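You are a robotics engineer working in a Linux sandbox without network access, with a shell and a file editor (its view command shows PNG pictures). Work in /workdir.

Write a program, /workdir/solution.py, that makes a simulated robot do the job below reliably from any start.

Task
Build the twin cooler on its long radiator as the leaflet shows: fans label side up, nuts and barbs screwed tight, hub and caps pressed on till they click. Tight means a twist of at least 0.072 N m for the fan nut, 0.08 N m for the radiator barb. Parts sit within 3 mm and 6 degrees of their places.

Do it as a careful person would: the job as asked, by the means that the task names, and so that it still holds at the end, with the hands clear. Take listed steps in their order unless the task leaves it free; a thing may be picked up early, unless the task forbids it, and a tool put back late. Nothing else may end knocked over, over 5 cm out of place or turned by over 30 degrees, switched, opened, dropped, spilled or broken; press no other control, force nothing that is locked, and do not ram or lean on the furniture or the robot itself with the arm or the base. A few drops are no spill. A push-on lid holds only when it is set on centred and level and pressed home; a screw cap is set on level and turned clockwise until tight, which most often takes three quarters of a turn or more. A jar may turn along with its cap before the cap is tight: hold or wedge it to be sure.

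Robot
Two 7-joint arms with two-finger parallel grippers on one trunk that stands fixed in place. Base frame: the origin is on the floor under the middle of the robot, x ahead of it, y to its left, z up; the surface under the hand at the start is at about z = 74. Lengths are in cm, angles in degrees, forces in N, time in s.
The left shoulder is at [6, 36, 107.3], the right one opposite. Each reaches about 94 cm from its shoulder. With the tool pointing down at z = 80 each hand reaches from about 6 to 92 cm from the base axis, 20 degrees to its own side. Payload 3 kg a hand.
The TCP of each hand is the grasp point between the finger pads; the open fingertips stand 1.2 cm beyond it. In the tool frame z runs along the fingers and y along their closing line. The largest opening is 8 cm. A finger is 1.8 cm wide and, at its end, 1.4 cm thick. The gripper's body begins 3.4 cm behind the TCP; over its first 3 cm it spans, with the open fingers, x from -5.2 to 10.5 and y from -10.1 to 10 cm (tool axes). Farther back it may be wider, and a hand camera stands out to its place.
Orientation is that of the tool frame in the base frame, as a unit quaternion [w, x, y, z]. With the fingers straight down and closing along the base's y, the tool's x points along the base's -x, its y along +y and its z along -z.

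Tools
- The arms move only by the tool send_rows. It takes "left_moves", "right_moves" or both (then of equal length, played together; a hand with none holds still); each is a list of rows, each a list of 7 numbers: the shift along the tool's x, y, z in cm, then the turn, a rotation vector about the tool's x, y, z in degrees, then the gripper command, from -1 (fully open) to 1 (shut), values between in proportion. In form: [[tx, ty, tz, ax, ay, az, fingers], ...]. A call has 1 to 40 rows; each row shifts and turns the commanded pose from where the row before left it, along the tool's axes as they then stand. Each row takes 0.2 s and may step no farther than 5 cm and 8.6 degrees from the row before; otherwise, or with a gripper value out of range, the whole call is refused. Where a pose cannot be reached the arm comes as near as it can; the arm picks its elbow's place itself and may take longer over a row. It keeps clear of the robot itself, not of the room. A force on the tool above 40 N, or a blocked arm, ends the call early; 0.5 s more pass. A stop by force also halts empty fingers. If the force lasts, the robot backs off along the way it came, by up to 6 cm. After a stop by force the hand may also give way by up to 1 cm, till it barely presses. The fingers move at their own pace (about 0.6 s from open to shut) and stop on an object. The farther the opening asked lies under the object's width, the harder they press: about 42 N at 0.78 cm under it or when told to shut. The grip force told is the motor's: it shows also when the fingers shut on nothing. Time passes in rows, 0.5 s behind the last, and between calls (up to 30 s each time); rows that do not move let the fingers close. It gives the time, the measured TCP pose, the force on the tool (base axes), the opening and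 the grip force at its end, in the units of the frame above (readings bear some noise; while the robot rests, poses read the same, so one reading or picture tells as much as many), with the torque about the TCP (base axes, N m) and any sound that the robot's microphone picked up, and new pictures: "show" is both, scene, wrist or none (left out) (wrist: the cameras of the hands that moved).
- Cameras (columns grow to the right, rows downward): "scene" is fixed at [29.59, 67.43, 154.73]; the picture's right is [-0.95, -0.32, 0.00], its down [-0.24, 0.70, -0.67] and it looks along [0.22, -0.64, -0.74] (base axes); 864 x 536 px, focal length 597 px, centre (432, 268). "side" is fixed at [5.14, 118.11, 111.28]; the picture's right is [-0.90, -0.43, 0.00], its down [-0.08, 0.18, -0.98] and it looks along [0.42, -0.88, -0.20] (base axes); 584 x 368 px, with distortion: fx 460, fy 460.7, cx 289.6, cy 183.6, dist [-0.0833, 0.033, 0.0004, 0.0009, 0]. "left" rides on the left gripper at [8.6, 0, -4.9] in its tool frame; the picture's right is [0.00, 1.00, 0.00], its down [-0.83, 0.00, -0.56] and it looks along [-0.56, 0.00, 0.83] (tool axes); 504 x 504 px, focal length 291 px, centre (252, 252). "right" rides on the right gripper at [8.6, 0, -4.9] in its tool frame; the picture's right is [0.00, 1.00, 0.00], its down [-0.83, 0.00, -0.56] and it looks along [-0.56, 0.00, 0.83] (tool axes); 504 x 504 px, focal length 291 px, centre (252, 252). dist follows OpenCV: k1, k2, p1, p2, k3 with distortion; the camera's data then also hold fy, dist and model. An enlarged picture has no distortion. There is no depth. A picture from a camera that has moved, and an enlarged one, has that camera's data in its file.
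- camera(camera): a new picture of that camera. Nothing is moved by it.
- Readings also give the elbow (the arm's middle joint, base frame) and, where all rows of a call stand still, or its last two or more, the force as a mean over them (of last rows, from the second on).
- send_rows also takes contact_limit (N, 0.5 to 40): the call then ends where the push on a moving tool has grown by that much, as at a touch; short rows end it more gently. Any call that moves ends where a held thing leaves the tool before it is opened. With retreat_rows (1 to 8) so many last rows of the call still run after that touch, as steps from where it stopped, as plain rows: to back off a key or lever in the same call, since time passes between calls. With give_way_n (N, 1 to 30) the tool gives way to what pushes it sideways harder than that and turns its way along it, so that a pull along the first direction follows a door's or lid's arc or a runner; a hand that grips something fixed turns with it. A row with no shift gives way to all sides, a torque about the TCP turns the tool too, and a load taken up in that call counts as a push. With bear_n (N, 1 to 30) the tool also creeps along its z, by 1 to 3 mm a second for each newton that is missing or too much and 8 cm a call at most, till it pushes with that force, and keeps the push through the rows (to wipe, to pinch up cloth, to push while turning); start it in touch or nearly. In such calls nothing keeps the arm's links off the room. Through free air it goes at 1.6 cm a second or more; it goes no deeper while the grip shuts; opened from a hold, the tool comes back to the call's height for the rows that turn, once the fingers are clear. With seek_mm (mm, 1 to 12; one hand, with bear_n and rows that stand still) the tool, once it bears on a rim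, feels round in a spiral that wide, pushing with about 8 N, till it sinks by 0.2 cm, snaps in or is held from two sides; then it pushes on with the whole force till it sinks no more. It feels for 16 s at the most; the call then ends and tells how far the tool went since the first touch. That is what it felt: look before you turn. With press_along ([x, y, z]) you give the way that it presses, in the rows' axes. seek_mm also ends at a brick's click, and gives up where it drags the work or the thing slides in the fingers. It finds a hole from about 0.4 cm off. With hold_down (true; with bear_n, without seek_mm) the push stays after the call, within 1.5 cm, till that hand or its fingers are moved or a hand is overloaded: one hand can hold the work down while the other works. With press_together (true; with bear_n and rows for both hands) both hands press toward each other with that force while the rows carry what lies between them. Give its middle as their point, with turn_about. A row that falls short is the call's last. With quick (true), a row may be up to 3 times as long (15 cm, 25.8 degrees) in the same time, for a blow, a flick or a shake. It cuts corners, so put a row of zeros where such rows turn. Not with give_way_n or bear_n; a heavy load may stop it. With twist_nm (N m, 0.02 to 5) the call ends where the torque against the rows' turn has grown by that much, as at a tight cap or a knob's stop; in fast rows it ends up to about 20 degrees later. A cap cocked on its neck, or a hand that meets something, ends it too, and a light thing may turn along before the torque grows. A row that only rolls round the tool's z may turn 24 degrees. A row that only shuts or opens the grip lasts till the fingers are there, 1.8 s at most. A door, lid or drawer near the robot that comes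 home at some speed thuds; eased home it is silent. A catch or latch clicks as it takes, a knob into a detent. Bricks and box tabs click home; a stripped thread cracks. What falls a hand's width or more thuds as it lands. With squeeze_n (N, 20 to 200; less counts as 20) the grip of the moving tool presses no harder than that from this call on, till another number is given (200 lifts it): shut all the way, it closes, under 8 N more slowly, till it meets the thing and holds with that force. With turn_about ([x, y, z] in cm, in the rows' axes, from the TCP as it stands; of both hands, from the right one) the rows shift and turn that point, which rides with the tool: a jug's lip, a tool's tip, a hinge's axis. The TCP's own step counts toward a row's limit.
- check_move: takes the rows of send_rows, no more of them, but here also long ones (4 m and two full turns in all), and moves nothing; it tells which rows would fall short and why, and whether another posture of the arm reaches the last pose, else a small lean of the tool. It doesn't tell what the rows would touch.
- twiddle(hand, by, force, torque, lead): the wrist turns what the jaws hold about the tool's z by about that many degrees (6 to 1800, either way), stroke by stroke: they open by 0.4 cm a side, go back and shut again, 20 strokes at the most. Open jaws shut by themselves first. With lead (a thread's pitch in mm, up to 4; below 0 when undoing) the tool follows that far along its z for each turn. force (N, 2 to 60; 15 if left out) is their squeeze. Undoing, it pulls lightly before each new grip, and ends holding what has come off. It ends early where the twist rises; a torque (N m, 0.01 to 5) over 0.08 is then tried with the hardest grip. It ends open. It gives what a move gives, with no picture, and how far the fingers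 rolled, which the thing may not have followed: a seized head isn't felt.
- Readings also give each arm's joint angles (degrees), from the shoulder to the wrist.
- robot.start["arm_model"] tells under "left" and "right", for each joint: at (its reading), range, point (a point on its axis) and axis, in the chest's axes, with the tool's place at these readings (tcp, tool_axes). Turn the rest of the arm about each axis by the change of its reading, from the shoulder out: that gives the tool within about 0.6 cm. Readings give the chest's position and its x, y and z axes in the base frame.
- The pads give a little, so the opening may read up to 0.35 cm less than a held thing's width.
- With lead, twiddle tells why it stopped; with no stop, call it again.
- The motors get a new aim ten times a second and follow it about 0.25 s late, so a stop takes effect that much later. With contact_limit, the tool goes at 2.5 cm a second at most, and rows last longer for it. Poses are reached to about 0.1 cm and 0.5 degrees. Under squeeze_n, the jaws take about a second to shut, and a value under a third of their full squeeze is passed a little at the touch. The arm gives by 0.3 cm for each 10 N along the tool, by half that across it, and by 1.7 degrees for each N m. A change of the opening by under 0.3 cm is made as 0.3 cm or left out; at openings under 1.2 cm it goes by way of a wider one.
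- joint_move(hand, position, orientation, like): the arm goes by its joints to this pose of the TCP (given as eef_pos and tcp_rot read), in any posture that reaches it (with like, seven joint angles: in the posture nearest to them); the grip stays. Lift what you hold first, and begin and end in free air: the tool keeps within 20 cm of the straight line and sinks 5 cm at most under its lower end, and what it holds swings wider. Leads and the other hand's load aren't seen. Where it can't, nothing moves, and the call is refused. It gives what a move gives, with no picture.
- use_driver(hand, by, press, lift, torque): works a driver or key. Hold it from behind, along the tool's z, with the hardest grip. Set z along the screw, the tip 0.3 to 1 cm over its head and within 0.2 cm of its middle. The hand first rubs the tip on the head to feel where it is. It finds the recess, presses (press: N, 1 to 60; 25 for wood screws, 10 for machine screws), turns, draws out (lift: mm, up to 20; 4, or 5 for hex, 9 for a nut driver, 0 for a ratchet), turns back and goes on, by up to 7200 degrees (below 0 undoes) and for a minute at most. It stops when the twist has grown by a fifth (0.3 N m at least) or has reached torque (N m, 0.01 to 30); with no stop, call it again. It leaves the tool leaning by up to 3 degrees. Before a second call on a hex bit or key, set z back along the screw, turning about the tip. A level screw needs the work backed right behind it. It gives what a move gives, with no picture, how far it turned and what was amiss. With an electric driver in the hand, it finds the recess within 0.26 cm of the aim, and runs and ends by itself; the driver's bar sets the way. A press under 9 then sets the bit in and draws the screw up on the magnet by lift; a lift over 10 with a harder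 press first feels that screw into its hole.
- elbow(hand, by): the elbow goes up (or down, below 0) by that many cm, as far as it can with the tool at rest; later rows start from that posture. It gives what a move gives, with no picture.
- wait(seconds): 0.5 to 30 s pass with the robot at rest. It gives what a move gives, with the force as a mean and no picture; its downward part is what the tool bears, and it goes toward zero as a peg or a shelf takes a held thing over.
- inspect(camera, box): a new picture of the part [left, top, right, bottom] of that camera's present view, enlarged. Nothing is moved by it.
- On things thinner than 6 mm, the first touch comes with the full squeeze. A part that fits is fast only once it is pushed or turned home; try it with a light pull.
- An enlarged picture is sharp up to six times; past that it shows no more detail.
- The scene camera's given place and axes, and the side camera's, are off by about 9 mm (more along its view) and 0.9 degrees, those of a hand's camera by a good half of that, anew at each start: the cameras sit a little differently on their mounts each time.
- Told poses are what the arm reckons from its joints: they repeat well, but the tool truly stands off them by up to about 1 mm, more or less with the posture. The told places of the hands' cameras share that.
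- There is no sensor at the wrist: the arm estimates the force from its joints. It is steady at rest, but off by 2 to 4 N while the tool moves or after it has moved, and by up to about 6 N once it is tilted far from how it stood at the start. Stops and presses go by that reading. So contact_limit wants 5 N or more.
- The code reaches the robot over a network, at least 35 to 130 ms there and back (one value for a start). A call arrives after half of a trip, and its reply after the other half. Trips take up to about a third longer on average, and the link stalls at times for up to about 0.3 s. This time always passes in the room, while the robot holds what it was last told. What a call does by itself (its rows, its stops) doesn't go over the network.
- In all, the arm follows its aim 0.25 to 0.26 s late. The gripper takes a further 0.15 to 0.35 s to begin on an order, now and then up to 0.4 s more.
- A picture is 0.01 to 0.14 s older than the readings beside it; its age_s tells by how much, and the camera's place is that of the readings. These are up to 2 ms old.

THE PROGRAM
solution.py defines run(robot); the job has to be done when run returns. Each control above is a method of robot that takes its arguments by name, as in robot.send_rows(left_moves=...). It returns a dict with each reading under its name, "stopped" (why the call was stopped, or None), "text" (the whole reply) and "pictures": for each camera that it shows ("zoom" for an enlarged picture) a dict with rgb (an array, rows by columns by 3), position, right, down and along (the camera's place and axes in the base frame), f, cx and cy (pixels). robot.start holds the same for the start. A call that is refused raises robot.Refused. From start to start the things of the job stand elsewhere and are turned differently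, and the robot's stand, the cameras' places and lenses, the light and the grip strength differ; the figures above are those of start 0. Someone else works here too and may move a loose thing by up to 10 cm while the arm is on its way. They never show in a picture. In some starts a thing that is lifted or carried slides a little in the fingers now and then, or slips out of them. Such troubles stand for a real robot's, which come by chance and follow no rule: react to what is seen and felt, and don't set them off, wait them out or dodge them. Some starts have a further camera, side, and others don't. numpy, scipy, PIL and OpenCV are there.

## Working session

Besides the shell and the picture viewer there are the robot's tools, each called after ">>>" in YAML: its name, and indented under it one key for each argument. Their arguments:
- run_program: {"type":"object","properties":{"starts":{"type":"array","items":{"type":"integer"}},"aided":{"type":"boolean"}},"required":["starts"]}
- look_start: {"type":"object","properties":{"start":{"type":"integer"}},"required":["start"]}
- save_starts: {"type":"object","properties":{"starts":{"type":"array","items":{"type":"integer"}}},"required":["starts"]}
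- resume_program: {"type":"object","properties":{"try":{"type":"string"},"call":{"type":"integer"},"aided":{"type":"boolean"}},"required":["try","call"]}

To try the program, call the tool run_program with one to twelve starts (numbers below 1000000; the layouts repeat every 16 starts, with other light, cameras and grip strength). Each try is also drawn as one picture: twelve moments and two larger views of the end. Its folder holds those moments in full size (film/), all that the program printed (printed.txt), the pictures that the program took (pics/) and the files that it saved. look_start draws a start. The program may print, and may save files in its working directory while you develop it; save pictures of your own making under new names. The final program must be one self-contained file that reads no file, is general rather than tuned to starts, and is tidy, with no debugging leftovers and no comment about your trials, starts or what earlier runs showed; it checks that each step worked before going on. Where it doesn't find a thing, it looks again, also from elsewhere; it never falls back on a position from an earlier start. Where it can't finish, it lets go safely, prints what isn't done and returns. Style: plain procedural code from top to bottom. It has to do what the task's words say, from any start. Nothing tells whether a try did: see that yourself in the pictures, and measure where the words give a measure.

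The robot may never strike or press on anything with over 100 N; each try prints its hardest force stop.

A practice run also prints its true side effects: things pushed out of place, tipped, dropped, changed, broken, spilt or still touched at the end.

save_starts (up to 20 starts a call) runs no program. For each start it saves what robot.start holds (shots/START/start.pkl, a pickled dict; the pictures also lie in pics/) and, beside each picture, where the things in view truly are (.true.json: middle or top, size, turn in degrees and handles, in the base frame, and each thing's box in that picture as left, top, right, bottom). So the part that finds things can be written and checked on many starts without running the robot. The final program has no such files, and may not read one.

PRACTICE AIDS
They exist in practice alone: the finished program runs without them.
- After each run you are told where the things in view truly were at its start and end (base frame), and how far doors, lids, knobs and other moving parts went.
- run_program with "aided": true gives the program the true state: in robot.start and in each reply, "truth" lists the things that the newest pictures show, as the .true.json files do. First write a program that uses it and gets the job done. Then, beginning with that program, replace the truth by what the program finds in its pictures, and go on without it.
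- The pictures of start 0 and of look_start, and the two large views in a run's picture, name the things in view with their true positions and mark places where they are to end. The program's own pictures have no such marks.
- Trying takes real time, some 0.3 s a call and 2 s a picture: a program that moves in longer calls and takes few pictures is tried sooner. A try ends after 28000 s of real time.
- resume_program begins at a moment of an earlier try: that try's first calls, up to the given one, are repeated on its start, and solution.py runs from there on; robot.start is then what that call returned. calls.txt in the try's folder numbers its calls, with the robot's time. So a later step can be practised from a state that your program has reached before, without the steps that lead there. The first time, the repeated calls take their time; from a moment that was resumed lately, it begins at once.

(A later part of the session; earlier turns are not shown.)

```bash
cd /workdir && cat src/h_handle.py
```

```text
# ---------------------------------------------------------------- taking and setting down

PAD_OUTLINE = np.array([(x * side, 0, z) for x, z in ((0.9, -0.5), (0.9, 1.0), (0.72, 1.2)) for side in (-1, 1)])
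TILT_RANGE = (-31, 47)


def grip_choice(stance, span, cost, use, room=1.0, side=0):
    """use: "fit" if the part can be fitted from this grip, "turn" if stood up, "shift" or "pry" if only moved.

    side: to which side of the fingers the part hangs, if it is not held by its middle."""
    return Record(stance=np.array(stance, float), span=span, width=span + room, cost=cost, use=use, side=side)


def pinch(point, yaw, tilt, lowest, roll=0.0):
    """The stance that has the pads' middle over a point and their lowest corner at a height."""
    frame = tool_pose((0, 0, 0, yaw, tilt, roll))
    x, y, _ = point - carry(frame, (0, 0, 0.4))
    return np.array([x, y, lowest - carry(frame, PAD_OUTLINE)[:, 2].min(), yaw, tilt, roll])


def off_table(stance, width):
    """The stance, raised if the fingers would graze the table."""
    return raised(stance, max(0, TABLE + 0.1 - carry(tool_pose(stance), spread_fingers(width))[:, 2].min()))


def standing_grips(kind, frame):
    """Grips on a part that stands upright or nearly so."""
    if kind is SHROUD:
        spots = [(heading(wall) * 5.65, wall + 90 * side, side) for wall in range(0, 360, 90) for side in (1, -1)]
    else:
        turns = {"fan": range(0, 360, 90), "hub": (90, 270)}.get(kind.name, range(0, 360, 15))
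        spots = [(np.zeros(3), turn, 0) for turn in turns]
    choices = []
    for point, turn, side in spots:
        for tilt in (0, 12, -12, 24, -24, 36):
            stance = off_table(stance_of(frame @ tool_pose(pinch(point, turn, tilt, kind.foot)), 0), kind.span + 1.2)
            use = "shift" if tilt or (kind is GUARD and turn not in DIAGONALS) else "fit"
            choices.append(grip_choice(stance, kind.span, abs(tilt) / 20, use, 1.15 if kind is SHROUD else 1, side))
    return choices


def lying_grips(kind, frame):
    """Grips on a small part that lies on its side or stands on its head."""
    axis, choices, on_head = frame[:3, 2], [], lean(frame) > 150
    waist, middle = carry(frame, (0, 0, kind.waist)), middle_of(kind, frame)
    floor = max(TABLE, carry(frame, kind.hull)[:, 2].min() if on_head else waist[2] - kind.radius)
    if kind is HUB:
        sides, span = [frame[:3, 1], -frame[:3, 1]], 4.4
    else:
        sides, span = [heading(bearing(axis) + turn) for turn in (range(0, 360, 30) if on_head else (90, 270))], kind.span
    for side in sides:
        for tilt in (*TILT_RANGE, TILT_RANGE[0] + 6, TILT_RANGE[1] - 6):
            for gap in (0.12, 0.3, 0.5):
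                stance = pinch(middle, bearing(side) - 90, tilt, floor + gap, np.degrees(np.arcsin(side[2])))
                tool = tool_pose(stance)
                if not on_head:
                    stance[:3] += (kind.heel - ((carry(tool, PAD_OUTLINE) - frame[:3, 3]) @ axis).min()) * axis
                if (on_head or tool[:3, 2] @ axis < -0.2) and gap < kind.radius - 0.2:
                    choices.append(grip_choice(stance, span, 2 * gap + 0.5 * (tilt not in TILT_RANGE), "turn"))
    for turn in (0, 90, 180, 270) if not on_head else ():
        endwise = turn % 180 > 0
        for skew in (0, -12, 12, -24, 24):
            for tilt in (0, 15, -15, 30, -30, 45):
                for gap in (0.12, 0.3, 0.5):
                    stance = pinch(middle if endwise else waist, bearing(sides[0]) - 90 + turn + skew, tilt, floor + gap)
                    if kind is HUB and not endwise:
                        stance[:3] += 0.5 * axis
                    cost = abs(tilt) / 30 + abs(skew) / 8 + 2 * gap + 0.7 * (endwise and kind is not HUB)
                    if gap < kind.radius - 0.2 and (abs(skew) < 20 or kind is not HUB):
                        choices.append(grip_choice(stance, kind.height if endwise else span, cost, "shift", 1 + abs(skew) / 24))
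    return choices


def awkward_grips(kind, frame):
    """Leaning, skew and off-centre grips that get a small part out of a tight spot."""
    dice, count = np.random.default_rng(0), 9000
    stances = dice.uniform((0, 0, 0, 0, -45, -14), (0, 0, 0, 360, 62, 14), (count, 6))
    spots = dice.uniform((-0.5, -3, 0.3), (0.5, 3, 1.0), (count, 3))
    stances[::2, 5], spots[1::2, 1] = 0, 0
    turns = tool_pose(stances)[:, :3, :3]
    stances[:, :3] = middle_of(kind, frame) - (turns @ spots[..., None])[..., 0]
    spans = np.ptp(turns[:, :, 1] @ carry(frame, kind.hull).T, axis=1)
    rooms = 0.9 + 2 * np.abs(spots[:, 1])
    skews = np.abs(wrap(stances[:, 3] - bearing(frame[:3, 1 if kind is HUB else 2]), 90)) * (kind is HUB or 40 < lean(frame) < 150)
    costs = 2 + np.abs(stances[:, 4:] / (45, 10)).sum(1) + np.abs(spots * (1.5, 0.6, 1.5)).sum(1) + skews / (10 if kind is HUB else 25)
    return [grip_choice(stance, span, cost, "pry", room) for stance, span, cost, room in zip(stances, spans, costs, rooms)
            if span + room <= 8]


def grips(hand, choices, floor):
    """Those of some grips that are in reach and clear, the best first."""
    stances = unwound(hand, np.reshape([choice.stance for choice in choices], (-1, 6)))
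    widths = np.array([choice.width for choice in choices])
    costs = strain(hand, stances, widths, floor)
    good = np.flatnonzero(np.isfinite(costs))
    costs[good] += 0.3 * strain(hand, [cruising(hand, stance) for stance in stances[good]], widths[good], floor)
    found = [Record(**{**vars(choice), "hand": hand, "stance": stance, "cost": choice.cost + cost})
             for choice, stance, cost in zip(choices, stances, costs) if np.isfinite(cost)]
    return sorted(found, key=lambda choice: choice.cost)


def best_grip(kind, frame, floor, fitters, favourite=None, tiers=3):
    """The grip that brings a part to its seat soonest, or None. Its steps: how often the part is set down before.

    fitters: the (hand, side) pairs that can fit it. tiers: 1 leaves out the grips that only move it."""
    small, found = kind.period != 90, []
    upright = lean(frame) < 40 or not small
    choices = standing_grips(kind, frame) if upright else lying_grips(kind, frame)
    for uses in (["fit", "turn"], ["shift"], ["pry"])[:tiers]:
        choices = awkward_grips(kind, frame) if small and "pry" in uses else choices
        for hand in HANDS:
            for choice in grips(hand, [choice for choice in choices if choice.use in uses], floor):
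                ready = choice.use == "fit" and (hand, choice.side) in fitters
                choice.steps = 0 if ready else 1 + (choice.use != "turn" and not upright) + (lean(frame) > 150)
                choice.cost += 4 * choice.steps + 0.7 * (hand not in dict(fitters)) - (hand == favourite)
                found.append(choice)
        if found and min(choice.cost - 4 * choice.steps for choice in found) < 3.5:
            break
    return min(found, key=lambda choice: choice.cost, default=None)


def take(part, views, choice):
    """Grips a part that was just studied."""
    hand, kind = choice.hand, part.kind
    arm = job.arms[hand]
    job.snags.append(Record(hand=hand, stance=choice.stance, size=0.6))
    travel(hand, raised(choice.stance, np.ptp(carry(part.frame, kind.hull)[:, 2]) + 1.8), choice.width + 1.5)
    view = look(hand) if kind.period == 90 else zoom_on(hand, part)
    _, frame = fit_loose([*views, view], part, part.frame, 0.2)
    frame, score = refine([view], kind.form, frame, [0.03, 0.03, 0.02, 0.05, 0.05, 0.5], 0.1, lambda view: things_in(view, part))
    trace("hover", choice.use, choice.stance, score, six(inverse(part.frame) @ frame), view=view, form=kind.form, frame=frame)
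    if score < 0.7 * kind.least:
        lose(part)
    shift = middle_of(kind, frame) - middle_of(kind, part.frame)
    stance, part.frame = choice.stance + [*shift, 0, 0, 0], frame
    glide(hand, stance + [*(1.4 * frame[:3, 2] if kind.period == 90 else (kind.radius + 0.6) * UP), 0, 0, 0], width=choice.width)
    feel_way(hand, stance, contact_limit=7)
    if tool_now(hand)[2, 3] > stance[2] + 0.3:
        part.sure = False
        raise Setback(f"the fingers did not get down beside the {kind.name}")
    set_fingers(hand, 0)
    trace("shut", opening(hand), choice.span, tool_now(hand)[:3, 3] - stance[:3])
    narrowest = min(choice.span, kind.span) if choice.use in ("shift", "pry") else choice.span
    if not max(0.08, narrowest - 0.45) < opening(hand) < choice.span + 0.5:
        set_fingers(hand, choice.width)
        job.misses.append((kind, middle_of(kind, frame)))
        if part.astray and doubt(kind, middle_of(kind, frame)) < 0.5:
            lose(part)
        raise Setback(f"the {kind.name} was not gripped")
    tool = look(hand).tool
    part.grip, part.frame, part.astray, part.searches = inverse(tool) @ frame, None, False, 0
    arm.held, arm.held_width = part, opening(hand)
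    centre_in_grip(part, choice)
    feel_grip(hand, 0.08)
    job.snags.pop()


def centre_in_grip(part, choice):
    """Allows for the closing fingers pushing the part to their middle."""
    if part.kind is SHROUD:
        part.grip[1, 3] = np.sign(part.grip[1, 3]) * 5.83
    else:
        part.grip[1, 3] -= middle_of(part.kind, part.grip)[1]


def let_go(hand, room=1.0):
    arm = job.arms[hand]
    part = arm.held
    part.frame, part.sure, arm.held = tool_now(hand) @ part.grip, False, None
    set_fingers(hand, max(1.3, arm.held_width + room))
    move(hand, raised(arm.stance, part.kind.height + 1.5))


def rest_attitudes(hand, stand_up):
    """The tool's tilts and rolls that bring the held part near to standing, or else to lying level."""
    tool, part = tool_now(hand), job.arms[hand].held
    axis = (tool @ part.grip)[:3, 2]
    goal = UP if stand_up or axis[2] > 0.75 else unit(axis * [1, 1, 0])
    if axis @ goal < -0.8:
        return [(TILT_RANGE[int(job.arms[hand].stance[4] < 0)] * share, 0) for share in (1, 0.85)]
    tilt, roll = stance_of(pose(turn=Rotation.align_vectors(goal, axis)[0].as_rotvec(degrees=True)) @ tool, 0)[4:]
    return sorted({(np.clip(tilt, TILT_RANGE[0] + ease, TILT_RANGE[1] - ease), roll) for ease in (0, 4, 8)},
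                  key=lambda attitude: abs(attitude[0] - tilt))


def rest_stances(hand, tilt, roll, fitters, floor):
    """Stances that set the held part on a free spot of the table, and their costs."""
    arm = job.arms[hand]
    kind, grip, width = arm.held.kind, arm.held.grip, opening(hand) + 1.2
    spots = corners(np.arange(24, 76, 2.0), np.arange(-60, 52, 2.0), (TABLE,))
    room = cv2.distanceTransform((floor.bare < TABLE + 0.05).astype(np.uint8), cv2.DIST_L2, 5)[cells(spots)] * CELL
    reach = [length((spots - shoulder(other))[:, :2]) for other in dict(fitters) or HANDS]
    costs = np.maximum(0, np.abs(np.array(reach) - 54) - 12).min(0) / 5 + length(spots - arm.stance[:3]) / 25
    costs += np.maximum(0, kind.radius + 4 - room) / 2
    costs[~on_table(spots, kind.radius + 4.5) | (room < kind.radius + 0.8)] = np.inf
    for other in job.parts:
        if other.kind is SHROUD and other.frame is not None:
            costs[length((spots - other.frame[:3, 3])[:, :2]) < 7] = np.inf
    order = [index for index in np.argsort(costs)[:130] if np.isfinite(costs[index])]
    stances, totals = [np.zeros((0, 6))], [np.zeros(0)]
    for yaw in range(0, 360, 20):
        tool = tool_pose((0, 0, 0, yaw, tilt, roll))
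        frame, tips = tool @ grip, carry(tool, spread_fingers(width))[:, 2].min()
        offset = np.array([*middle_of(kind, frame)[:2], min(carry(frame, kind.hull)[:, 2].min(), tips - 0.05)])
        footprint = carry(frame, kind.skin) - offset
        clear = [index for index in order if floor.wide[cells(spots[index] + footprint)].max() < TABLE + 0.05]
        stances.append(unwound(hand, np.column_stack([spots[clear] - offset, np.tile([yaw, tilt, roll], (len(clear), 1))])))
        totals.append(costs[clear] + np.abs(stances[-1][:, 3] - arm.stance[3]) / 150)
    stances, totals = np.vstack(stances), np.concatenate(totals)
    return stances, totals + strain(hand, stances, width, floor)


def next_cost(kind, frame, floor, fitters):
    """The cost of taking a part again from a pose, even if it rolls or turns a little as it is let go."""
    middle, worst = middle_of(kind, frame), 0
    roll = 1.8 * np.cross(frame[:3, 2], UP) if lean(frame) > 40 else np.array([0.3, 0.3, 0])
    for way, turn in ((0, 0), (1, 12), (-1, -12), (1, -12), (-1, 12))[:5 if lean(frame) > 40 else 3]:
        moved = pose(middle + way * roll, UP * turn * (1 if lean(frame) > 40 else 0.3)) @ pose(-middle) @ frame
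        then = best_grip(kind, moved, floor, fitters, tiers=1)
        if then is None:
            return 14 if way else 25
        worst = max(worst, then.cost)
    return worst


def resting_place(hand, fitters, stand_up):
    """The stance that sets the held part down where it can best be taken again."""
    part, floor, found = job.arms[hand].held, ground(), []
    for rank, (tilt, roll) in enumerate(rest_attitudes(hand, stand_up)):
        stances, costs = rest_stances(hand, tilt, roll, fitters, floor)
        for _ in range(45):
            if not np.isfinite(costs).any():
                break
            stance, cost = stances[costs.argmin()], costs.min()
            costs += 2 * np.exp(-np.square(length((stances - stance) * [0.16, 0.16, 0, 0.02, 0, 0])))
            if np.isfinite(strain(hand, [cruising(hand, stance)], opening(hand), floor)[0]):
                frame = set_level(part.kind, tool_pose(stance) @ part.grip)[0]
                then = next_cost(part.kind, frame, floor, fitters)
                found.append((cost + rank + then + 4 * sum(apart(stance, spot) < 3 for spot in part.rests), stance))
                if found[-1][0] - cost - rank < 2 + 4.5 * (lean(frame) > 40):
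                    return min(found, key=lambda place: place[0])[1]
    if not found:
        raise Setback(f"there is no room to set the {part.kind.name} down")
    return min(found, key=lambda place: place[0])[1]


def put_down(hand, fitters, stand_up=False):
    part = job.arms[hand].held
    stance = resting_place(hand, fitters, stand_up)
    part.rests.append(stance)
    travel(hand, raised(stance, 1.8))
    feel_grip(hand)
    stance = raised(stance, TABLE - 0.04 - carry(tool_pose(stance) @ part.grip, part.kind.hull)[:, 2].min())
    stance = off_table(stance, opening(hand) + 1.4)
    reply = feel_way(hand, stance, contact_limit=6)
    trace("set", stance, bool(reply["stopped"]), reply[hand + "_ft_force"], lean(tool_now(hand) @ part.grip))
    check_hold(hand)
    let_go(hand, 1.4)
    part.frame = set_level(part.kind, part.frame)[0]


def loose_parts(kind):
    """The parts of a kind that wait to be fitted. Those that were lost are looked for, near by at first."""
    def waiting():
        return [part for part in job.parts if part.kind is kind and part.seat is None]

    for part in waiting():
        if part.frame is None and (part.searches > 2 or not search_near(part, part.last_seen)):
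            job.parts, job.stale = [other for other in job.parts if other is not part], True
    if job.stale or not waiting():
        survey()
        for end in (-8, 8):
            part = new_part(kind)
            if sum(other.kind is kind for other in job.parts) < kind.count and search_near(part, carry(job.radiator, (end, 0, 0))):
                job.parts.append(part)
    if not waiting() or (kind.period == 90 and sum(other.kind is kind for other in job.parts) < kind.count):
        job.stale = True
        raise Setback(f"a {kind.name} was not found")
    return waiting()


def fetch(kind, seat):
    """Gets a part of a kind into a hand that can fit it on a seat, standing it up or handing it over on the way."""
    for _ in range(8):
        loose = loose_parts(kind)
        fitters = hands_for(kind, seat, ground(*loose))
        choices = [best_grip(kind, part.frame, ground(part), fitters) for part in loose]
        costs = [(choice.cost if choice else 30 + 40 * part.sure) - 15 * part.astray
                 + length((part.frame - job.radiator @ seat)[:3, 3]) / 25 for part, choice in zip(loose, choices)]
        part, choice = loose[np.argmin(costs)], choices[np.argmin(costs)]
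        hand = choice.hand if choice else min(HANDS, key=lambda hand: viewpoint(hand, part.frame[:3, 3], 16)[1])
        views = study(hand, part)
        part.seat = seat_under(hand, part)
        if part.seat is not None:
            part.fast = kind.period == 90
            raise Setback(f"the {kind.name} is on a seat already")
        choice = best_grip(kind, part.frame, ground(part), fitters, hand)
        trace("plan", kind.name, fitters, hand, choice and (choice.hand, choice.use, choice.steps, round(choice.cost, 2)))
        if choice is None and all(other.sure for other in loose) and not any(choices):
            job.stale = True
            raise Setback(f"no {kind.name} can be gripped")
        if choice is not None and choice.hand == hand:
            take(part, views, choice)
            glide(hand, raised(job.arms[hand].stance, 1.5))
            if choice.steps == 0:
                return hand
            put_down(hand, fitters, choice.use == "turn")
    raise Setback(f"the {kind.name} could not be got ready")
```

```bash
cd /workdir && cat src/i_fit.py
```

```text
# ---------------------------------------------------------------- fitting the parts

def seatings(hand, kind, seat, grip, floor):
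    """The ways round in which a held part can go on its seat, the best first, each with its stance.

    arc: how far the hand can turn clockwise from there."""
    turns = np.arange(0, 360, kind.period or 10)
    seats = [seat @ flat(0, 0, 0, turn) for turn in turns]
    stances = unwound(hand, [stance_of(job.radiator @ way @ inverse(grip), 0) for way in seats])
    width = kind.span + 1.0
    costs = strain(hand, stances, width, floor)
    arcs = np.array([10 * np.argmin(np.append(np.isfinite(np.roll(costs[::-1], index + 1)), False)) - 10 for index in range(len(turns))])
    costs += 0.3 * strain(hand, stances + [0, 0, CRUISE - TABLE - seat[2, 3], 0, 0, 0], width, floor)
    if kind in (BARB, NUT):
        costs += np.where(arcs < 30, np.inf, np.maximum(0, 130 - arcs) / 25)
    if kind is FAN:
        costs += 2 * np.abs(np.sin(np.radians(stances[:, 3] - bearing(job.radiator[:3, 0]))))
    return [Record(seat=seats[index], stance=stances[index], arc=arcs[index], cost=costs[index], click=False)
            for index in np.argsort(costs) if np.isfinite(costs[index])]


def usual_grips(kind):
    """How a part sits in the tool frame when it is to be fitted, by the side to which it hangs."""
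    base = flat(0, 0, TABLE)
    return {choice.side: inverse(tool_pose(choice.stance)) @ base for choice in standing_grips(kind, base) if choice.use == "fit"}


def hands_for(kind, seat, floor):
    """The (hand, side) pairs that can fit a part on a seat with ease, the best first."""
    costs = {(hand, side): way.cost for hand, (side, grip) in product(HANDS, usual_grips(kind).items())
             for way in seatings(hand, kind, seat, grip, floor)[:1]}
    if not costs:
        job.stale = True
        raise Setback(f"the {kind.name}'s place is out of reach")
    return [pair for pair in sorted(costs, key=costs.get) if costs[pair] < min(costs.values()) + 2.2]


def seat_stance(hand, seat):
    arm = job.arms[hand]
    return stance_of(job.radiator @ seat @ inverse(arm.held.grip), arm.stance[3])


def above_seat(hand, seat):
    """How high the held part is over its seat."""
    return (tool_now(hand) @ job.arms[hand].held.grip)[2, 3] - (job.radiator @ seat)[2, 3]


def approach(hand, seat):
    """Brings the held part high over its seat, following the radiator if that was moved. Returns the way round."""
    part = job.arms[hand].held
    for _ in range(3):
        ways = seatings(hand, part.kind, seat, part.grip, ground())
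        if not ways:
            break
        travel(hand, raised(cruising(hand, ways[0].stance), 1.0))
        feel_grip(hand)
        if measure_radiator(hand, seat):
            return ways[0]
        find_radiator()
    raise Setback(f"the {part.kind.name} could not be brought over its place")


def line_up(hand, seat, height):
    """Lowers the held part to a height over its seat and measures both again. Returns the stance that seats it."""
    glide(hand, raised(seat_stance(hand, seat), height), contact_limit=12)
    feel_grip(hand)
    if not measure_radiator(hand, seat):
        raise Setback("the radiator is not where it was")
    stance = seat_stance(hand, seat)
    glide(hand, raised(stance, height - 0.5))
    return stance


def set_on(hand, way):
    """Lowers the held part till it bears on its seat or on the thread or pins there, feeling round if it misses."""
    arm, seat, kind = job.arms[hand], way.seat, job.arms[hand].held.kind
    height, force = (STUD_TOP - seat[2, 3] + 0.9, 9) if kind.period == 90 else (1.8, 6)
    for _ in range(4):
        way.stance = line_up(hand, seat, height)
        way.click = clicked(move(hand, raised(way.stance, -0.4), contact_limit=force))
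        check_hold(hand)
        trace("set on", kind.name, above_seat(hand, seat), way.click, job.reading[hand + "_ft_force"])
        if kind.entry <= above_seat(hand, seat) < height - 0.7 and kind is not SHROUD and not way.click:
            way.click = clicked(move(hand, arm.stance, bear_n=10, seek_mm=2.5))
            resync(hand)
            check_hold(hand)
            trace("sought", above_seat(hand, seat), arm.stance - way.stance, extra(job.reading)[2:])
            job.radiator = pose([*(arm.stance - way.stance)[:2], 0]) @ job.radiator
            way.stance = seat_stance(hand, seat)
        if above_seat(hand, seat) < kind.entry or (way.click and kind in (HUB, CAP)):
            return
    raise Setback(f"the {kind.name} did not go on")


def return_to(part):
    """Grips a part again that was left on its seat before it was fast. Returns the hand and the way round."""
    kind, seat = part.kind, part.seat
    find_radiator()
    part.frame, part.seat, part.astray = place_of(part), None, True
    hand, side = hands_for(kind, seat, ground(part))[0]
    views = study(hand, part)
    part.seat = seat_under(hand, part)
    ways = seatings(hand, kind, seat, usual_grips(kind)[side], ground(part))
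    if part_on(kind, seat) is not part or not ways:
        raise Setback(f"the {kind.name} is not on its seat")
    choice = grip_choice(ways[0].stance + [*(part.frame - place_of(part))[:3, 3], 0, 0, 0], kind.span, 0, "fit")
    choice.hand = hand
    take(part, views, choice)
    return hand, ways[0]


def in_place(hand, part, within):
    """Whether a part that was just let go of is seen to sit on its seat."""
    kind = part.kind
    measure_radiator(hand, part.seat, 2)
    view = look(hand) if kind.period == 90 else zoom_on(hand, part)
    frame, score = best_of(refine([view], kind.form, pose(UP * lift) @ place_of(part), [0.07, 0.07, 0.3, 2, 2, 1], 0.25,
                                  lambda view: things_in(view, part))[::-1] for lift in (0, 0.4))[::-1]
    beside, above, angle = misfit(kind, part.seat, frame)
    trace("fitted", kind.name, score, beside, above, angle, view=view, form=kind.form, frame=frame)
    return score > 0.7 * kind.least and np.hypot(beside, above) < within and angle < (2.5 if kind.period == 90 else 6)


def clicked(reply):
    return any(line.startswith("heard") and ("snap" in line or "click" in line) for line in reply["text"].splitlines())


def slide_on(hand, way):
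    """Lets a shroud, fan or guard down on its seat. Tells whether it then lies flat in its place."""
    part = job.arms[hand].held
    let_go(hand)
    if not in_place(hand, part, 0.4):
        part.seat, part.astray = None, True
    return part.seat is not None


def screw_on(hand, way):
    """Turns a barb in its port or a nut on its stud. Tells whether it got tight."""
    arm, kind = job.arms[hand], job.arms[hand].held.kind
    centred = np.r_[(job.radiator @ way.seat)[:2, 3], way.stance[2:4], 0, 0]
    stroke, stops = int(np.clip(way.arc - 10, 30, 150)), 0
    left = min(kind.turns, above_seat(hand, way.seat) / kind.pitch + 1)
    for _ in range(round(720 * kind.turns / stroke) + 8):
        reply = call("twiddle", hand=hand, by=stroke, force=25, torque=0.13 if left > -1.5 else 0.1, lead=10 * kind.pitch)
        resync(hand)
        arm.fingers = 1 - opening(hand) / 4
        left -= reply["fingers rolled"] / 360
        stops = stops + 1 if "torque asked for" in (reply["stopped"] or "") else 0
        trace("twiddle", left, reply["stopped"], reply["strokes"], arm.stance - centred, opening(hand))
        if opening(hand) < 1.0 or length((arm.stance - centred)[:2]) > 0.6 or (stops > 1 and reply["fingers rolled"] < 25):
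            break
        if not any(move(hand, raised(centred, kind.pitch * max(0, left)), contact_limit=15)["arrived"] for _ in range(3)):
            break
    let_go(hand)
    return stops > 1 and left < 0.4 * kind.turns + 0.5


def press_on(hand, way):
    """Presses the hub on its pins or a cap on its stud. Tells whether it clicked or is seen to be home."""
    part = job.arms[hand].held
    for force in (24, 32, 32):
        way.click = way.click or clicked(move(hand, raised(way.stance, -1.2), contact_limit=force, step=0.2))
        trace("pressed", way.click, above_seat(hand, way.seat), job.reading[hand + "_ft_force"])
    let_go(hand)
    return way.click or in_place(hand, part, 0.2)


def fit(kind, seat, fasten):
    part = part_on(kind, seat)
    if part is None:
        hand = fetch(kind, seat)
        part, way = job.arms[hand].held, approach(hand, seat)
        trace("way", hand, way.stance, way.arc, way.cost)
        set_on(hand, way)
    else:
        hand, way = return_to(part)
    part.seat = way.seat
    part.fast = fasten(hand, way)
    if not part.fast:
        raise Setback(f"the {kind.name} is not fast in its place")


# ---------------------------------------------------------------- the job

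STEPS = ((BARB, screw_on), (HUB, press_on), (SHROUD, slide_on), (FAN, slide_on), (GUARD, slide_on),
         (NUT, screw_on), (CAP, press_on))


def filled(kind, seat):
    part = part_on(kind, seat)
    return part is not None and part.fast


def attempt(action, *arguments):
    """Does something. Tells whether it went through, and prints why not."""
    try:
        action(*arguments)
    except (Setback, job.robot.Refused) as setback:
        trace("SETBACK", setback)
        return False
    return True


def free_hand(hand):
    """Lifts a hand out of whatever it is among, draws it in if the arm is stretched, and sets down what it holds."""
    arm = job.arms[hand]
    if arm.held is not None and arm.held.seat is not None:
        let_go(hand)
    if not arm.parked:
        up = cruising(hand, arm.stance)
        feel_way(hand, up, contact_limit=15)
        if joints_now(hand)[3] < 45:
            feel_way(hand, up + [*(5 * unit((shoulder(hand) - up[:3]) * [1, 1, 0])), 0, 0, 0], contact_limit=12)
    attempt(check_hold, hand)
    if arm.held is not None:
        put_down(hand, [])


def lower_and_let_go(hand):
    """Sets the held part down on whatever is under it."""
    stance = job.arms[hand].stance
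    move(hand, raised(stance, TABLE - stance[2]), contact_limit=6)
    let_go(hand)


def build():
    """Fits all parts in the leaflet's order, with some tries for each. Ends at the first one that cannot be fitted."""
    for kind, fasten in STEPS:
        for seat in kind.seats:
            for _ in range(12):
                if not filled(kind, seat): checkpoint("fit")
                if filled(kind, seat) or attempt(fit, kind, seat, fasten):
                    break
                for hand in HANDS:
                    any(attempt(free_hand, hand) for _ in range(3))
                    if job.arms[hand].held is not None:
                        return
            if not filled(kind, seat):
                return


def run(robot):
    wake(robot)
    build()
    for hand in HANDS:
        if job.arms[hand].held is not None:
            attempt(lower_and_let_go, hand)
    for hand in sorted(HANDS, key=lambda hand: job.arms[hand].parked):
        attempt(park, hand)
    for kind, _ in STEPS:
        missing = sum(not filled(kind, seat) for seat in kind.seats)
        if missing:
            print(f"Not done: {missing} of {kind.count} of the {kind.name}s not fitted.")
```

```bash
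cd /workdir && cat src/g_look.py
```

```text
# ---------------------------------------------------------------- measuring from near by

def calibrate(hand):
    """Finds how the hand's camera sits, from the finger pads in its pictures."""
    views = []
    for width, spans in ((8, ((-5, -4), (4, 5))), (1.6, ((-1.6, 1.6),))):
        set_fingers(hand, width)
        views += [] if views else [look(hand)]
        views += [zoom(hand, carry(tool_now(hand), corners((-0.9, 0.9), ys, (-0.6, 1.2))), 1.0) for ys in spans]
    for view in views:
        view.tool = np.eye(4)
    job.arms[hand].mount, at, fits = DRAWN_MOUNT, DRAWN_MOUNT[:3, 3], []
    starts = [pose(at * share) for share in np.arange(0.86, 1.15, 0.02)]
    for _, frame in search(views[0], pads_shape(views[0]), starts, 2.2, grain=0.05, level=False)[:5]:
        for some, reach in ((views[:1], 0.2), (views, 0.15)):
            frame, score = refine(some, pads_shape, frame, [0.5] * 3 + [0.4] * 3, reach, prior=pose(at))
        fits.append((score, frame))
    score, frame = best_of(fits)
    job.arms[hand].mount = pose(at) @ inverse(frame) @ DRAWN_MOUNT
    return score > 0.7


def best_of(fits):
    return max(fits, key=lambda fit: fit[0], default=(0.0, None))


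def fingers_in(view):
    return [(finger_pieces(view.opening), view.tool)]


def things_in(view, but=None):
    """All that may hide something in a view, other than a part, or the radiator with what is on it."""
    screens = fingers_in(view) + ([] if but is RADIATOR else [(RADIATOR.form.solids[:5], job.radiator)])
    for part in job.parts:
        frame = view.tool @ part.grip if part is view.held else place_of(part)
        aside = part is but or (but is RADIATOR and part.seat is not None)
        if not aside and frame is not None and length(frame[:3, 3] - view.tool[:3, 3]) < 40:
            screens.append((part.kind.cover, frame))
    return screens


def resting(kind, point):
    """The ways in which a part can rest with its middle over a point."""
    upright = [flat(*point, yaw) for yaw in np.arange(0, kind.period or 1, 3 if kind.period == 90 else 10)]
    if kind.period == 90:
        return upright
    over = [frame @ pose((0, 0, kind.height), (0, 180, 0)) for frame in upright]
    return upright + over + [flat(*point + UP * kind.radius, yaw) @ pose(turn=(0, 90, 0)) @ pose((0, 0, -kind.height / 2))
                             for yaw in range(0, 360, 10)]


def middle_of(kind, frame):
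    return carry(frame, (0, 0, kind.height / 2))


def cheapest(stances, costs):
    return stances[np.argmin(costs)] if np.isfinite(costs).any() else None


def viewpoint(hand, point, distance, slant=0, earlier=()):
    """A stance from which the camera has a free view of a point, and its cost.

    slant: the wished angle between the line of sight and the vertical. earlier: views to differ from."""
    floor, middle = ground(), middle_yaw(hand, point)
    ways = np.array([(distance * far, middle + yaw, tilt) for far in (1, 1.3, 1.7) for yaw in range(-150, 151, 30)
                     for tilt in (48, 34, 20, 5, -10, -22)])
    stances = np.array([aimed(hand, point, *way) for way in ways])
    eyes = (tool_pose(stances) @ job.arms[hand].mount)[:, :3, 3]
    sight = point + np.linspace(2.5, ways[:, 0], 30)[..., None] * unit(eyes - point)
    costs = strain(hand, stances, 8, floor, 1.5) + 3 * (sight[..., 2] < floor.bare[cells(sight)]).any(0)
    costs += 2 * (ways[:, 0] / distance - 1) + np.abs(34 - ways[:, 2] - slant) / 25
    costs += np.abs(ways[:, 1] - job.arms[hand].stance[3]) / 300
    for view in earlier:
        costs += 4 * np.maximum(0, 1 - length(unit(eyes - point) - unit(camera_of(view)[:3, 3] - point)) / 0.5)
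    return cheapest(stances, costs), costs.min()


def zoom_on(hand, part, margin=1.5):
    return zoom(hand, carry(place_of(part), part.kind.hull), margin)


def set_level(kind, frame):
    """The pose that a part takes as it settles on what is under it, with the turn and the drop that this takes."""
    axis, middle = frame[:3, 2], middle_of(kind, frame)
    goal = UP * np.sign(axis[2]) if abs(axis[2]) > 0.8 else unit(axis * [1, 1, 0])
    level = pose(middle, Rotation.align_vectors(goal, axis)[0].as_rotvec(degrees=True)) @ pose(-middle) @ frame
    if kind is HUB and abs(axis[2]) <= 0.8:
        level = level @ flat(0, 0, 0, np.degrees(np.arctan(level[2, 1] / level[2, 0])))
    drop = carry(level, kind.hull)[:, 2].min() - (TABLE if kind.period == 90 else grounded(middle)[2])
    return pose(-UP * drop) @ level, length(turn_of(level @ inverse(frame))), drop


def fit_loose(views, part, frame, reach=0.15):
    """The score and pose of a loose part, taken as level unless it fits clearly better otherwise.

    A pose at which most of the part would be hidden scores less."""
    kind, screens = part.kind, lambda view: things_in(view, part)
    frame, score = refine(views, kind.form, frame, [0.3, 0.3, 0.3, 8, 8, 8], reach, screens)
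    level, turn, drop = set_level(kind, frame)
    fits = [(0.8 * score, frame)]
    if turn < (4 if kind.period == 90 else 12) and abs(drop) < 0.3:
        fits.append(refine(views, kind.form, level, [0.3, 0.3, 0.02, 0.05, 0.05, 3], 0.12, screens)[::-1])
    score, frame = best_of(fits)
    shown, whole = (sum(len(outline(view, kind.form, frame, cover(view), 10).points) for view in views) for cover in (screens, fingers_in))
    return score * min(1, 1.3 * shown / max(whole, 1)), frame


def bore_seen(views, frame):
    """Above 0 where the views show a cap's dark bore at its base and none at its top, below 0 if the other way round."""
    total = 0.0
    for view in views:
        for height, sign in ((0, 1), (CAP.height, -1)):
            if sign * frame[:3, 2] @ unit(frame[:3, 3] - camera_of(view)[:3, 3]) > 0.3:
                inner, outer = (sample(view.rgb[..., 0] + np.float32(1), project(view, carry(frame, hoop(radius, height)))[0])
                                for radius in (0.11, 0.35))
                total += sign * np.clip(0.8 - np.percentile(inner, 25) / np.median(outer), -0.2, 0.2)
    return total


def either_end(views, part, frame):
    """The score and pose of a small loose part that is near a pose, perhaps the other way round."""
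    kind = part.kind
    over = frame @ pose((0, 0, kind.height), (0, 180, 0))
    shifts = (-0.8, -0.4, 0, 0.4, 0.8) if kind is BARB else (-0.4, 0, 0.4)
    same = best_of(fit_loose(views, part, guess) for guess in (frame, set_level(kind, frame)[0]))
    other = best_of(fit_loose(views, part, guess) for guess in [set_level(kind, over)[0]] + [over @ pose(UP * shift) for shift in shifts])
    trace("ends", same[0], other[0], *[bore_seen(views, fit[1]) for fit in (same, other) if kind is CAP])
    return max(same, other, key=lambda fit: fit[0] + (0.5 * bore_seen(views, fit[1]) if kind is CAP else 0))


def by_chance(views, part, frame):
    """The score that a part's shape gets on the clutter round a pose."""
    middle = middle_of(part.kind, frame)
    beside = [pose(middle + 0.35 * heading(60 * way), UP * 15 * (-1) ** way) @ pose(-middle) @ frame for way in range(6)]
    return np.mean([agreement(views, part.kind.form, other, lambda view: things_in(view, part)) for other in beside])


def study(hand, part):
    """Measures a loose part from near by, a small or stray one also from the side. Returns the views."""
    kind, views = part.kind, []
    middle = middle_of(kind, part.frame)
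    for distance, slant in [(21, 0), (21, 25)][:1 + part.astray] if kind.period == 90 else [(16, 10), (16, 52)]:
        stance, _ = viewpoint(hand, middle, distance, slant, views)
        if stance is None:
            raise Setback(f"the {kind.name} cannot be looked at")
        travel(hand, stance, 8)
        views.append(zoom_on(hand, part, 2.0))
    guesses = resting(kind, np.array([*middle[:2], TABLE]) if kind.period == 90 else grounded(middle)) + [part.frame]
    guesses = [frame for view in views for _, frame in search(view, kind.form, guesses, 1.8, things_in(view, part), 0.05)[:4]]
    score, frame = best_of(fit_loose(views, part, frame, 0.25) for frame in guesses + [part.frame])
    if kind.period != 90:
        score, frame = either_end(views, part, frame)
    clutter = by_chance(views, part, frame)
    for view in views:
        trace("study", kind.name, score, clutter, frame[:3, 3], lean(frame), view=view, form=kind.form, frame=frame)
    if score < kind.least or (part.astray and kind.period != 90 and score < 1.7 * clutter):
        lose(part)
    part.frame, part.sure = frame, True
    return views


def lose(part):
    """Notes that a part is not where it was thought to be."""
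    job.misses.append((part.kind, middle_of(part.kind, part.frame)))
    if not part.searches:
        part.last_seen = job.misses[-1][1]
    part.frame = None
    raise Setback(f"the {part.kind.name} is not where it was")


def views_over(point, distance, margin):
    """Takes an empty hand to three viewpoints over a point in turn, and yields the views so far at each."""
    free, views = [hand for hand in HANDS if job.arms[hand].held is None], []
    hand = min(free, key=lambda hand: viewpoint(hand, point, distance)[1] + job.arms[hand].parked)
    for slant in (0, 25, 15):
        stance, _ = viewpoint(hand, point, distance, slant, views)
        if stance is not None:
            travel(hand, stance, 8)
            views.append(zoom(hand, [point], margin))
            blot(views[-1], finger_pieces(views[-1].opening), views[-1].tool)
            yield views


def edge_grain(view, blur):
    """Which way the edges run round each pixel: the cosine and sine of twice their normal's angle, times their firmness."""
    light = np.log(cv2.GaussianBlur(view.rgb.astype(np.float32).mean(2), (0, 0), view.f / 480) + 15)
    down, right = np.gradient(light * view.f / 290)
    size = np.hypot(down, right) + 1e-6
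    layers = np.dstack([right ** 2 - down ** 2, 2 * right * down, size ** 2])
    layers = cv2.GaussianBlur(layers * (firmness(size / 2) * view.free / size ** 2)[..., None], (0, 0), blur * view.f / 34)
    return [np.pad(layers[..., layer] / (layers[..., 2] + 0.06), 1) for layer in (0, 1)]


def ring_scores(views, kind, guesses, blur):
    """How well the edges in some views run along a part's rings, at rows of x, y, z and its turns about x and y."""
    rings = {(length(mark.points[0, :2]), mark.points[0, 2]) for mark in kind.form.marks if np.ptp(length(mark.points[:, :2])) < 0.01}
    points = np.vstack([hoop(radius, z, count=int(3 * radius + 3)) for radius, z in rings])
    turns = Rotation.from_rotvec(np.pad(guesses[:, 3:], ((0, 0), (0, 1))), degrees=True).as_matrix().transpose(0, 2, 1)
    scores = np.zeros(len(guesses))
    for view in views:
        cosine, sine = edge_grain(view, blur)
        for some in np.array_split(np.arange(len(guesses)), len(guesses) // 4000 + 1):
            here, onward = (project(view, spots @ turns[some] + guesses[some, None, :3])[0] + 1
                            for spots in (points, points + 0.02 * np.cross(points, UP)))
            u, v = unit(onward - here).transpose(2, 0, 1)
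            scores[some] += (sample(cosine, here) * (v * v - u * u) - sample(sine, here) * 2 * u * v).mean(1)
    sunk = TABLE + 5.5 * np.sin(np.radians(length(guesses[:, 3:]))) - guesses[:, 2]
    return scores / len(views) - (length(guesses[:, 3:]) / 80) ** 4 - np.maximum(0, sunk - 0.5) / 5


def fallen_plates(views, part, point):
    """Scores and poses of a shroud, fan or guard that lies near a point, perhaps aslant or on top of something."""
    kind, dice, seeds, found = part.kind, np.random.default_rng(0), [], []
    guesses = dice.uniform((-13, -13, -1, -42, -42), (13, 13, 7.5, 42, 42), (80000, 5))
    guesses[::3, 3:] *= 0.3
    guesses[:, 2] = np.maximum(guesses[:, 2], 5.5 * np.sin(np.radians(length(guesses[:, 3:]))))
    guesses[:, :3] += [*point[:2], TABLE]
    scores = ring_scores(views, kind, guesses, 0.7)
    for _ in range(20):
        seeds.append(guesses[scores.argmax()])
        scores[length((guesses - seeds[-1]) * [1, 1, 0.5, 0.05, 0.05]) < 2.5] = -np.inf
    for blur in (0.7, 0.6, 0.5, 0.4, 0.3, 0.25, 0.2):
        guesses = np.array(seeds)[:, None] + dice.normal(0, blur, (300, 5)) * dice.random((300, 1)) ** 0.3 * [1, 1, 1.5, 14, 14]
        scores = ring_scores(views, kind, guesses.reshape(-1, 5), blur).reshape(len(seeds), -1)
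        seeds = guesses[np.arange(len(seeds)), scores.argmax(1)]
    tried = [place_of(other)[:3, 3] for other in job.parts if other.kind is kind and place_of(other) is not None]
    for score, seed in sorted(zip(scores.max(1), seeds), key=lambda pair: -pair[0]):
        if len(found) < 6 and all(length(seed[:3] - other) > 1 for other in tried):
            tried.append(seed[:3])
            turned = [pose(seed[:3], (*seed[3:], 0)) @ flat(0, 0, 0, yaw) for yaw in range(0, 90, 2)]
            rough = [frame for view in views for _, frame in search(view, kind.form, turned, 0.2, fingers_in(view), 0.1)[:1]]
            fit, frame = best_of(fit_loose(views, part, frame, 0.3) for frame in rough)
            found += [(2 * fit * score, frame)] if rough else []
    return found


def fallen_pieces(views, part, point):
    """Scores and poses of a small part that lies near a point, on the table or on top of something."""
    span = np.arange(-13, 13, CELL)
    points = grounded(point + corners(span, span, (0,)).reshape(len(span), -1, 3))
    high = (points[..., 2] > TABLE + 0.45).astype(np.float32)
    for view in views:
        blot(view, LEAFLET.solids, job.fixtures[1][1])
    found = []
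    for area in (1 - widened(high, 0.4), widened(high, 0.4)):
        for strength, spot in likely_spots(views, part.kind, points, area * on_table(points, 0.3), 7):
            rough = [frame for view in views
                     for _, frame in search(view, part.kind.form, resting(part.kind, spot), 1.2, fingers_in(view), 0.07)[:2]]
            score, frame = best_of(fit_loose(views, part, frame, 0.25) for frame in rough)
            if rough and length(carry(inverse(job.radiator), middle_of(part.kind, frame))[:2] - PORTS).min() > 0.8:
                found.append(((score - by_chance(views, part, frame)) * min(1.5, 0.8 + 1.5 * strength), frame))
    return found


def search_near(part, point):
    """Looks round a point for a part that was dropped or moved. Tells whether it was found."""
    kind, point = part.kind, grounded(point)
    part.searches += 1
    others = [middle_of(kind, place_of(other)) for other in job.parts if other.kind is kind and place_of(other) is not None]
    *_, views = [], *views_over(point, *((34, 18) if kind.period == 90 else (28, 13)))
    found = (fallen_plates if kind.period == 90 else fallen_pieces)(views, part, point) if views else []
    found = [(score * doubt(kind, middle_of(kind, frame)), frame) for score, frame in found
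             if all(length(middle_of(kind, frame) - other) > 0.8 for other in others)]
    score, frame = best_of(found)
    note_search(part, point, views, found)
    if score > 0.6 * kind.least:
        part.frame, part.sure, part.astray = frame, False, True
    return part.frame is not None


def agreement(views, form, frame, screens):
    return refine(views, form, frame, [0.02] * 3 + [0.1] * 3, 0.06, screens)[1]


def feel_grip(hand, play=0.03):
    """Measures how the held part sits in the fingers. play: how far it may have moved, other than by sliding down."""
    part = job.arms[hand].held
    kind, before = part.kind, tool_now(hand) @ part.grip
    views = [look(hand) if kind.period == 90 else zoom(hand, carry(before, kind.hull), 1.0)]
    before, spread = views[0].tool @ part.grip, [play, play, 0.08] + [0.5 if kind.period == 90 else 1] * 3
    slides = [pose(way * far) for way in (-UP, views[0].tool[:3, 2])[:1 + (lean(views[0].tool) < 170)]
              for far in np.arange(0.15, 1.2, 0.15)]
    fits = [refine(views, kind.form, guess @ before, spread, 0.1, fingers_in)[::-1] for guess in [np.eye(4), *slides]]
    score, frame = best_of([(fits[0][0] + 0.03, fits[0][1]), *fits])
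    if kind.period == 90:
        for point in carry(frame, [(*at, kind.face) for at in HOLES]):
            if (np.abs(project(views[0], point)[0] - views[0].centre) < views[0].centre + 10).all():
                views.append(zoom(hand, [point], 1.6))
        frame, score = refine(views, kind.form, frame, spread, 0.12, fingers_in)
    part.grip = inverse(views[0].tool) @ frame
    trace("grip", kind.name, score, six(inverse(views[0].tool) @ frame @ inverse(before) @ views[0].tool), lean(frame), view=views[0], form=kind.form, frame=frame)
    return score


def levelled(frame):
    return flat(*frame[:2, 3], TABLE, bearing(frame[:3, 0]))


def assembly(base):
    """A shape of the radiator with all that is on it. With FITTINGS as the base, only the small parts show edges."""
    solids, marks = list(base.solids), list(base.marks)
    for number, part in enumerate(job.parts, 1):
        if part.seat is not None:
            kind, turn = part.kind, part.seat[:3, :3]
            shown = part.fast and kind is not SHROUD and not (base is FITTINGS and kind.period == 90)
            solids += [Record(points=carry(part.seat, piece.points), planes=piece.planes @ inverse(part.seat),
                              sign=piece.sign * (kind.form.tone == "light") if shown else None, paint=20 * number + piece.paint)
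                       for piece in kind.cover]
            marks += [Record(points=carry(part.seat, mark.points), across=mark.across @ turn.T, sign=mark.sign, girth=mark.girth)
                      for mark in kind.form.marks if shown]
    return shape(solids, marks)


def measure_radiator(hand, seat, zooms=4):
    """Refits the radiator from where the hand stands, best round a seat. Tells whether it was there."""
    def screens(view):
        return things_in(view, RADIATOR)

    form, fine, wide = assembly(RADIATOR.form), assembly(FITTINGS), look(hand)
    guesses = [levelled(job.radiator)]
    for least in (0.45, 0.37):
        fits = [refine([wide], form, guess, [0.2, 0.2, 0.03, 0.05, 0.05, 1], 0.35, screens) for guess in guesses]
        frame, _ = max(fits, key=lambda fit: fit[1] + agreement([wide], fine, fit[0], screens))
        seen, close = outline(wide, fine, frame, screens(wide), 2).points, []
        for at in sorted(OUTER_STUDS + INNER_STUDS + PORTS + PINS, key=lambda at: length(at - seat[:2, 3])):
            near = length(carry(inverse(frame), seen)[:, :2] - at) < 1.1
            if near.sum() > 2 and len(close) < zooms:
                close.append(zoom(hand, seen[near], 0.8))
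        frame, whole = refine([wide, *close], assembly(TUBED_RADIATOR), frame, [0.2, 0.2, 0.03, 0.05, 0.05, 0.5], 0.2, screens, levelled(frame))
        frame, score = refine(close, fine, frame, [0.03, 0.03, 0.02, 0.02, 0.02, 0.1], 0.08, screens)
        trace("radiator", len(close) + 1, score, whole, six(inverse(job.radiator) @ frame), frame[2, 3], view=[*close, wide][0], form=fine, frame=frame, but=RADIATOR)
        if score > least and whole > 0.73 * least:
            job.radiator = frame
            return True
        turned = [guesses[0] @ flat(0, 0, 0, turn) for turn in range(-4, 5)]
        guesses += [guess for _, guess in search(wide, form, turned, 2.5, screens(wide), 0.1)[:3]]
    return False


def find_radiator():
    """Finds the radiator from above with an empty hand, wherever it has been moved."""
    form, fits = assembly(RADIATOR.form), []
    for views in views_over(carry(job.radiator, (0, 0, 3)), 36, 36):
        guesses = [levelled(job.radiator) @ flat(0, 0, 0, turn) for turn in range(-45, 46, 3)]
        for _, rough in [(0, levelled(job.radiator))] + search(views[-1], form, guesses, 12, fingers_in(views[-1]), 0.45)[:5]:
            guesses = [rough @ flat(0, 0, 0, turn) for turn in (-4, -2, 0, 2, 4)]
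            for _, frame in search(views[-1], form, guesses, 2.5, fingers_in(views[-1]), 0.2)[:1]:
                fits.append(refine(views, form, frame, [0.5, 0.5, 0.03, 0.05, 0.05, 2], 0.5, fingers_in)[::-1])
        score, frame = best_of(fits)
        trace("refind", np.array([fit[0] for fit in fits]), six(inverse(job.radiator) @ frame), view=views[-1], form=form, frame=frame)
        if score > 0.35:
            job.radiator = frame
            return


def part_on(kind, seat):
    return next((part for part in job.parts if part.kind is kind and part.seat is not None
                 and length((part.seat - seat)[:3, 3]) < 0.1), None)


def misfit(kind, seat, frame):
    """How far a pose is beside a seat, how far above it, and by what angle it is turned from it."""
    miss = inverse(job.radiator @ seat) @ frame
    twist = wrap(bearing(miss[:3, 0]), kind.period) if kind.period else 0
    return length(miss[:2, 3]), miss[2, 3], np.hypot(lean(miss), twist)


def seat_under(hand, part):
    """The seat on which a part that was just studied stands, if any. A part that is fitted already is not taken for it."""
    kind, small, middle = part.kind, part.kind.period != 90, middle_of(part.kind, part.frame)
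    if small and middle[2] > TABLE + 2.8 and not measure_radiator(hand, inverse(job.radiator) @ part.frame, 2):
        find_radiator()
    alike = [other for other in job.parts if other.seat is not None and (other.kind is kind or (small and other.kind.period != 90))]
    if any(length(middle_of(other.kind, place_of(other)) - middle) < 0.95 for other in alike):
        lose(part)
    for seat in kind.seats:
        beside, above, angle = misfit(kind, seat, part.frame)
        if beside < 0.3 and abs(above) < (0.75 if small else 0.25) and angle < (12 if small else 2.5):
            return seat
    return None
```

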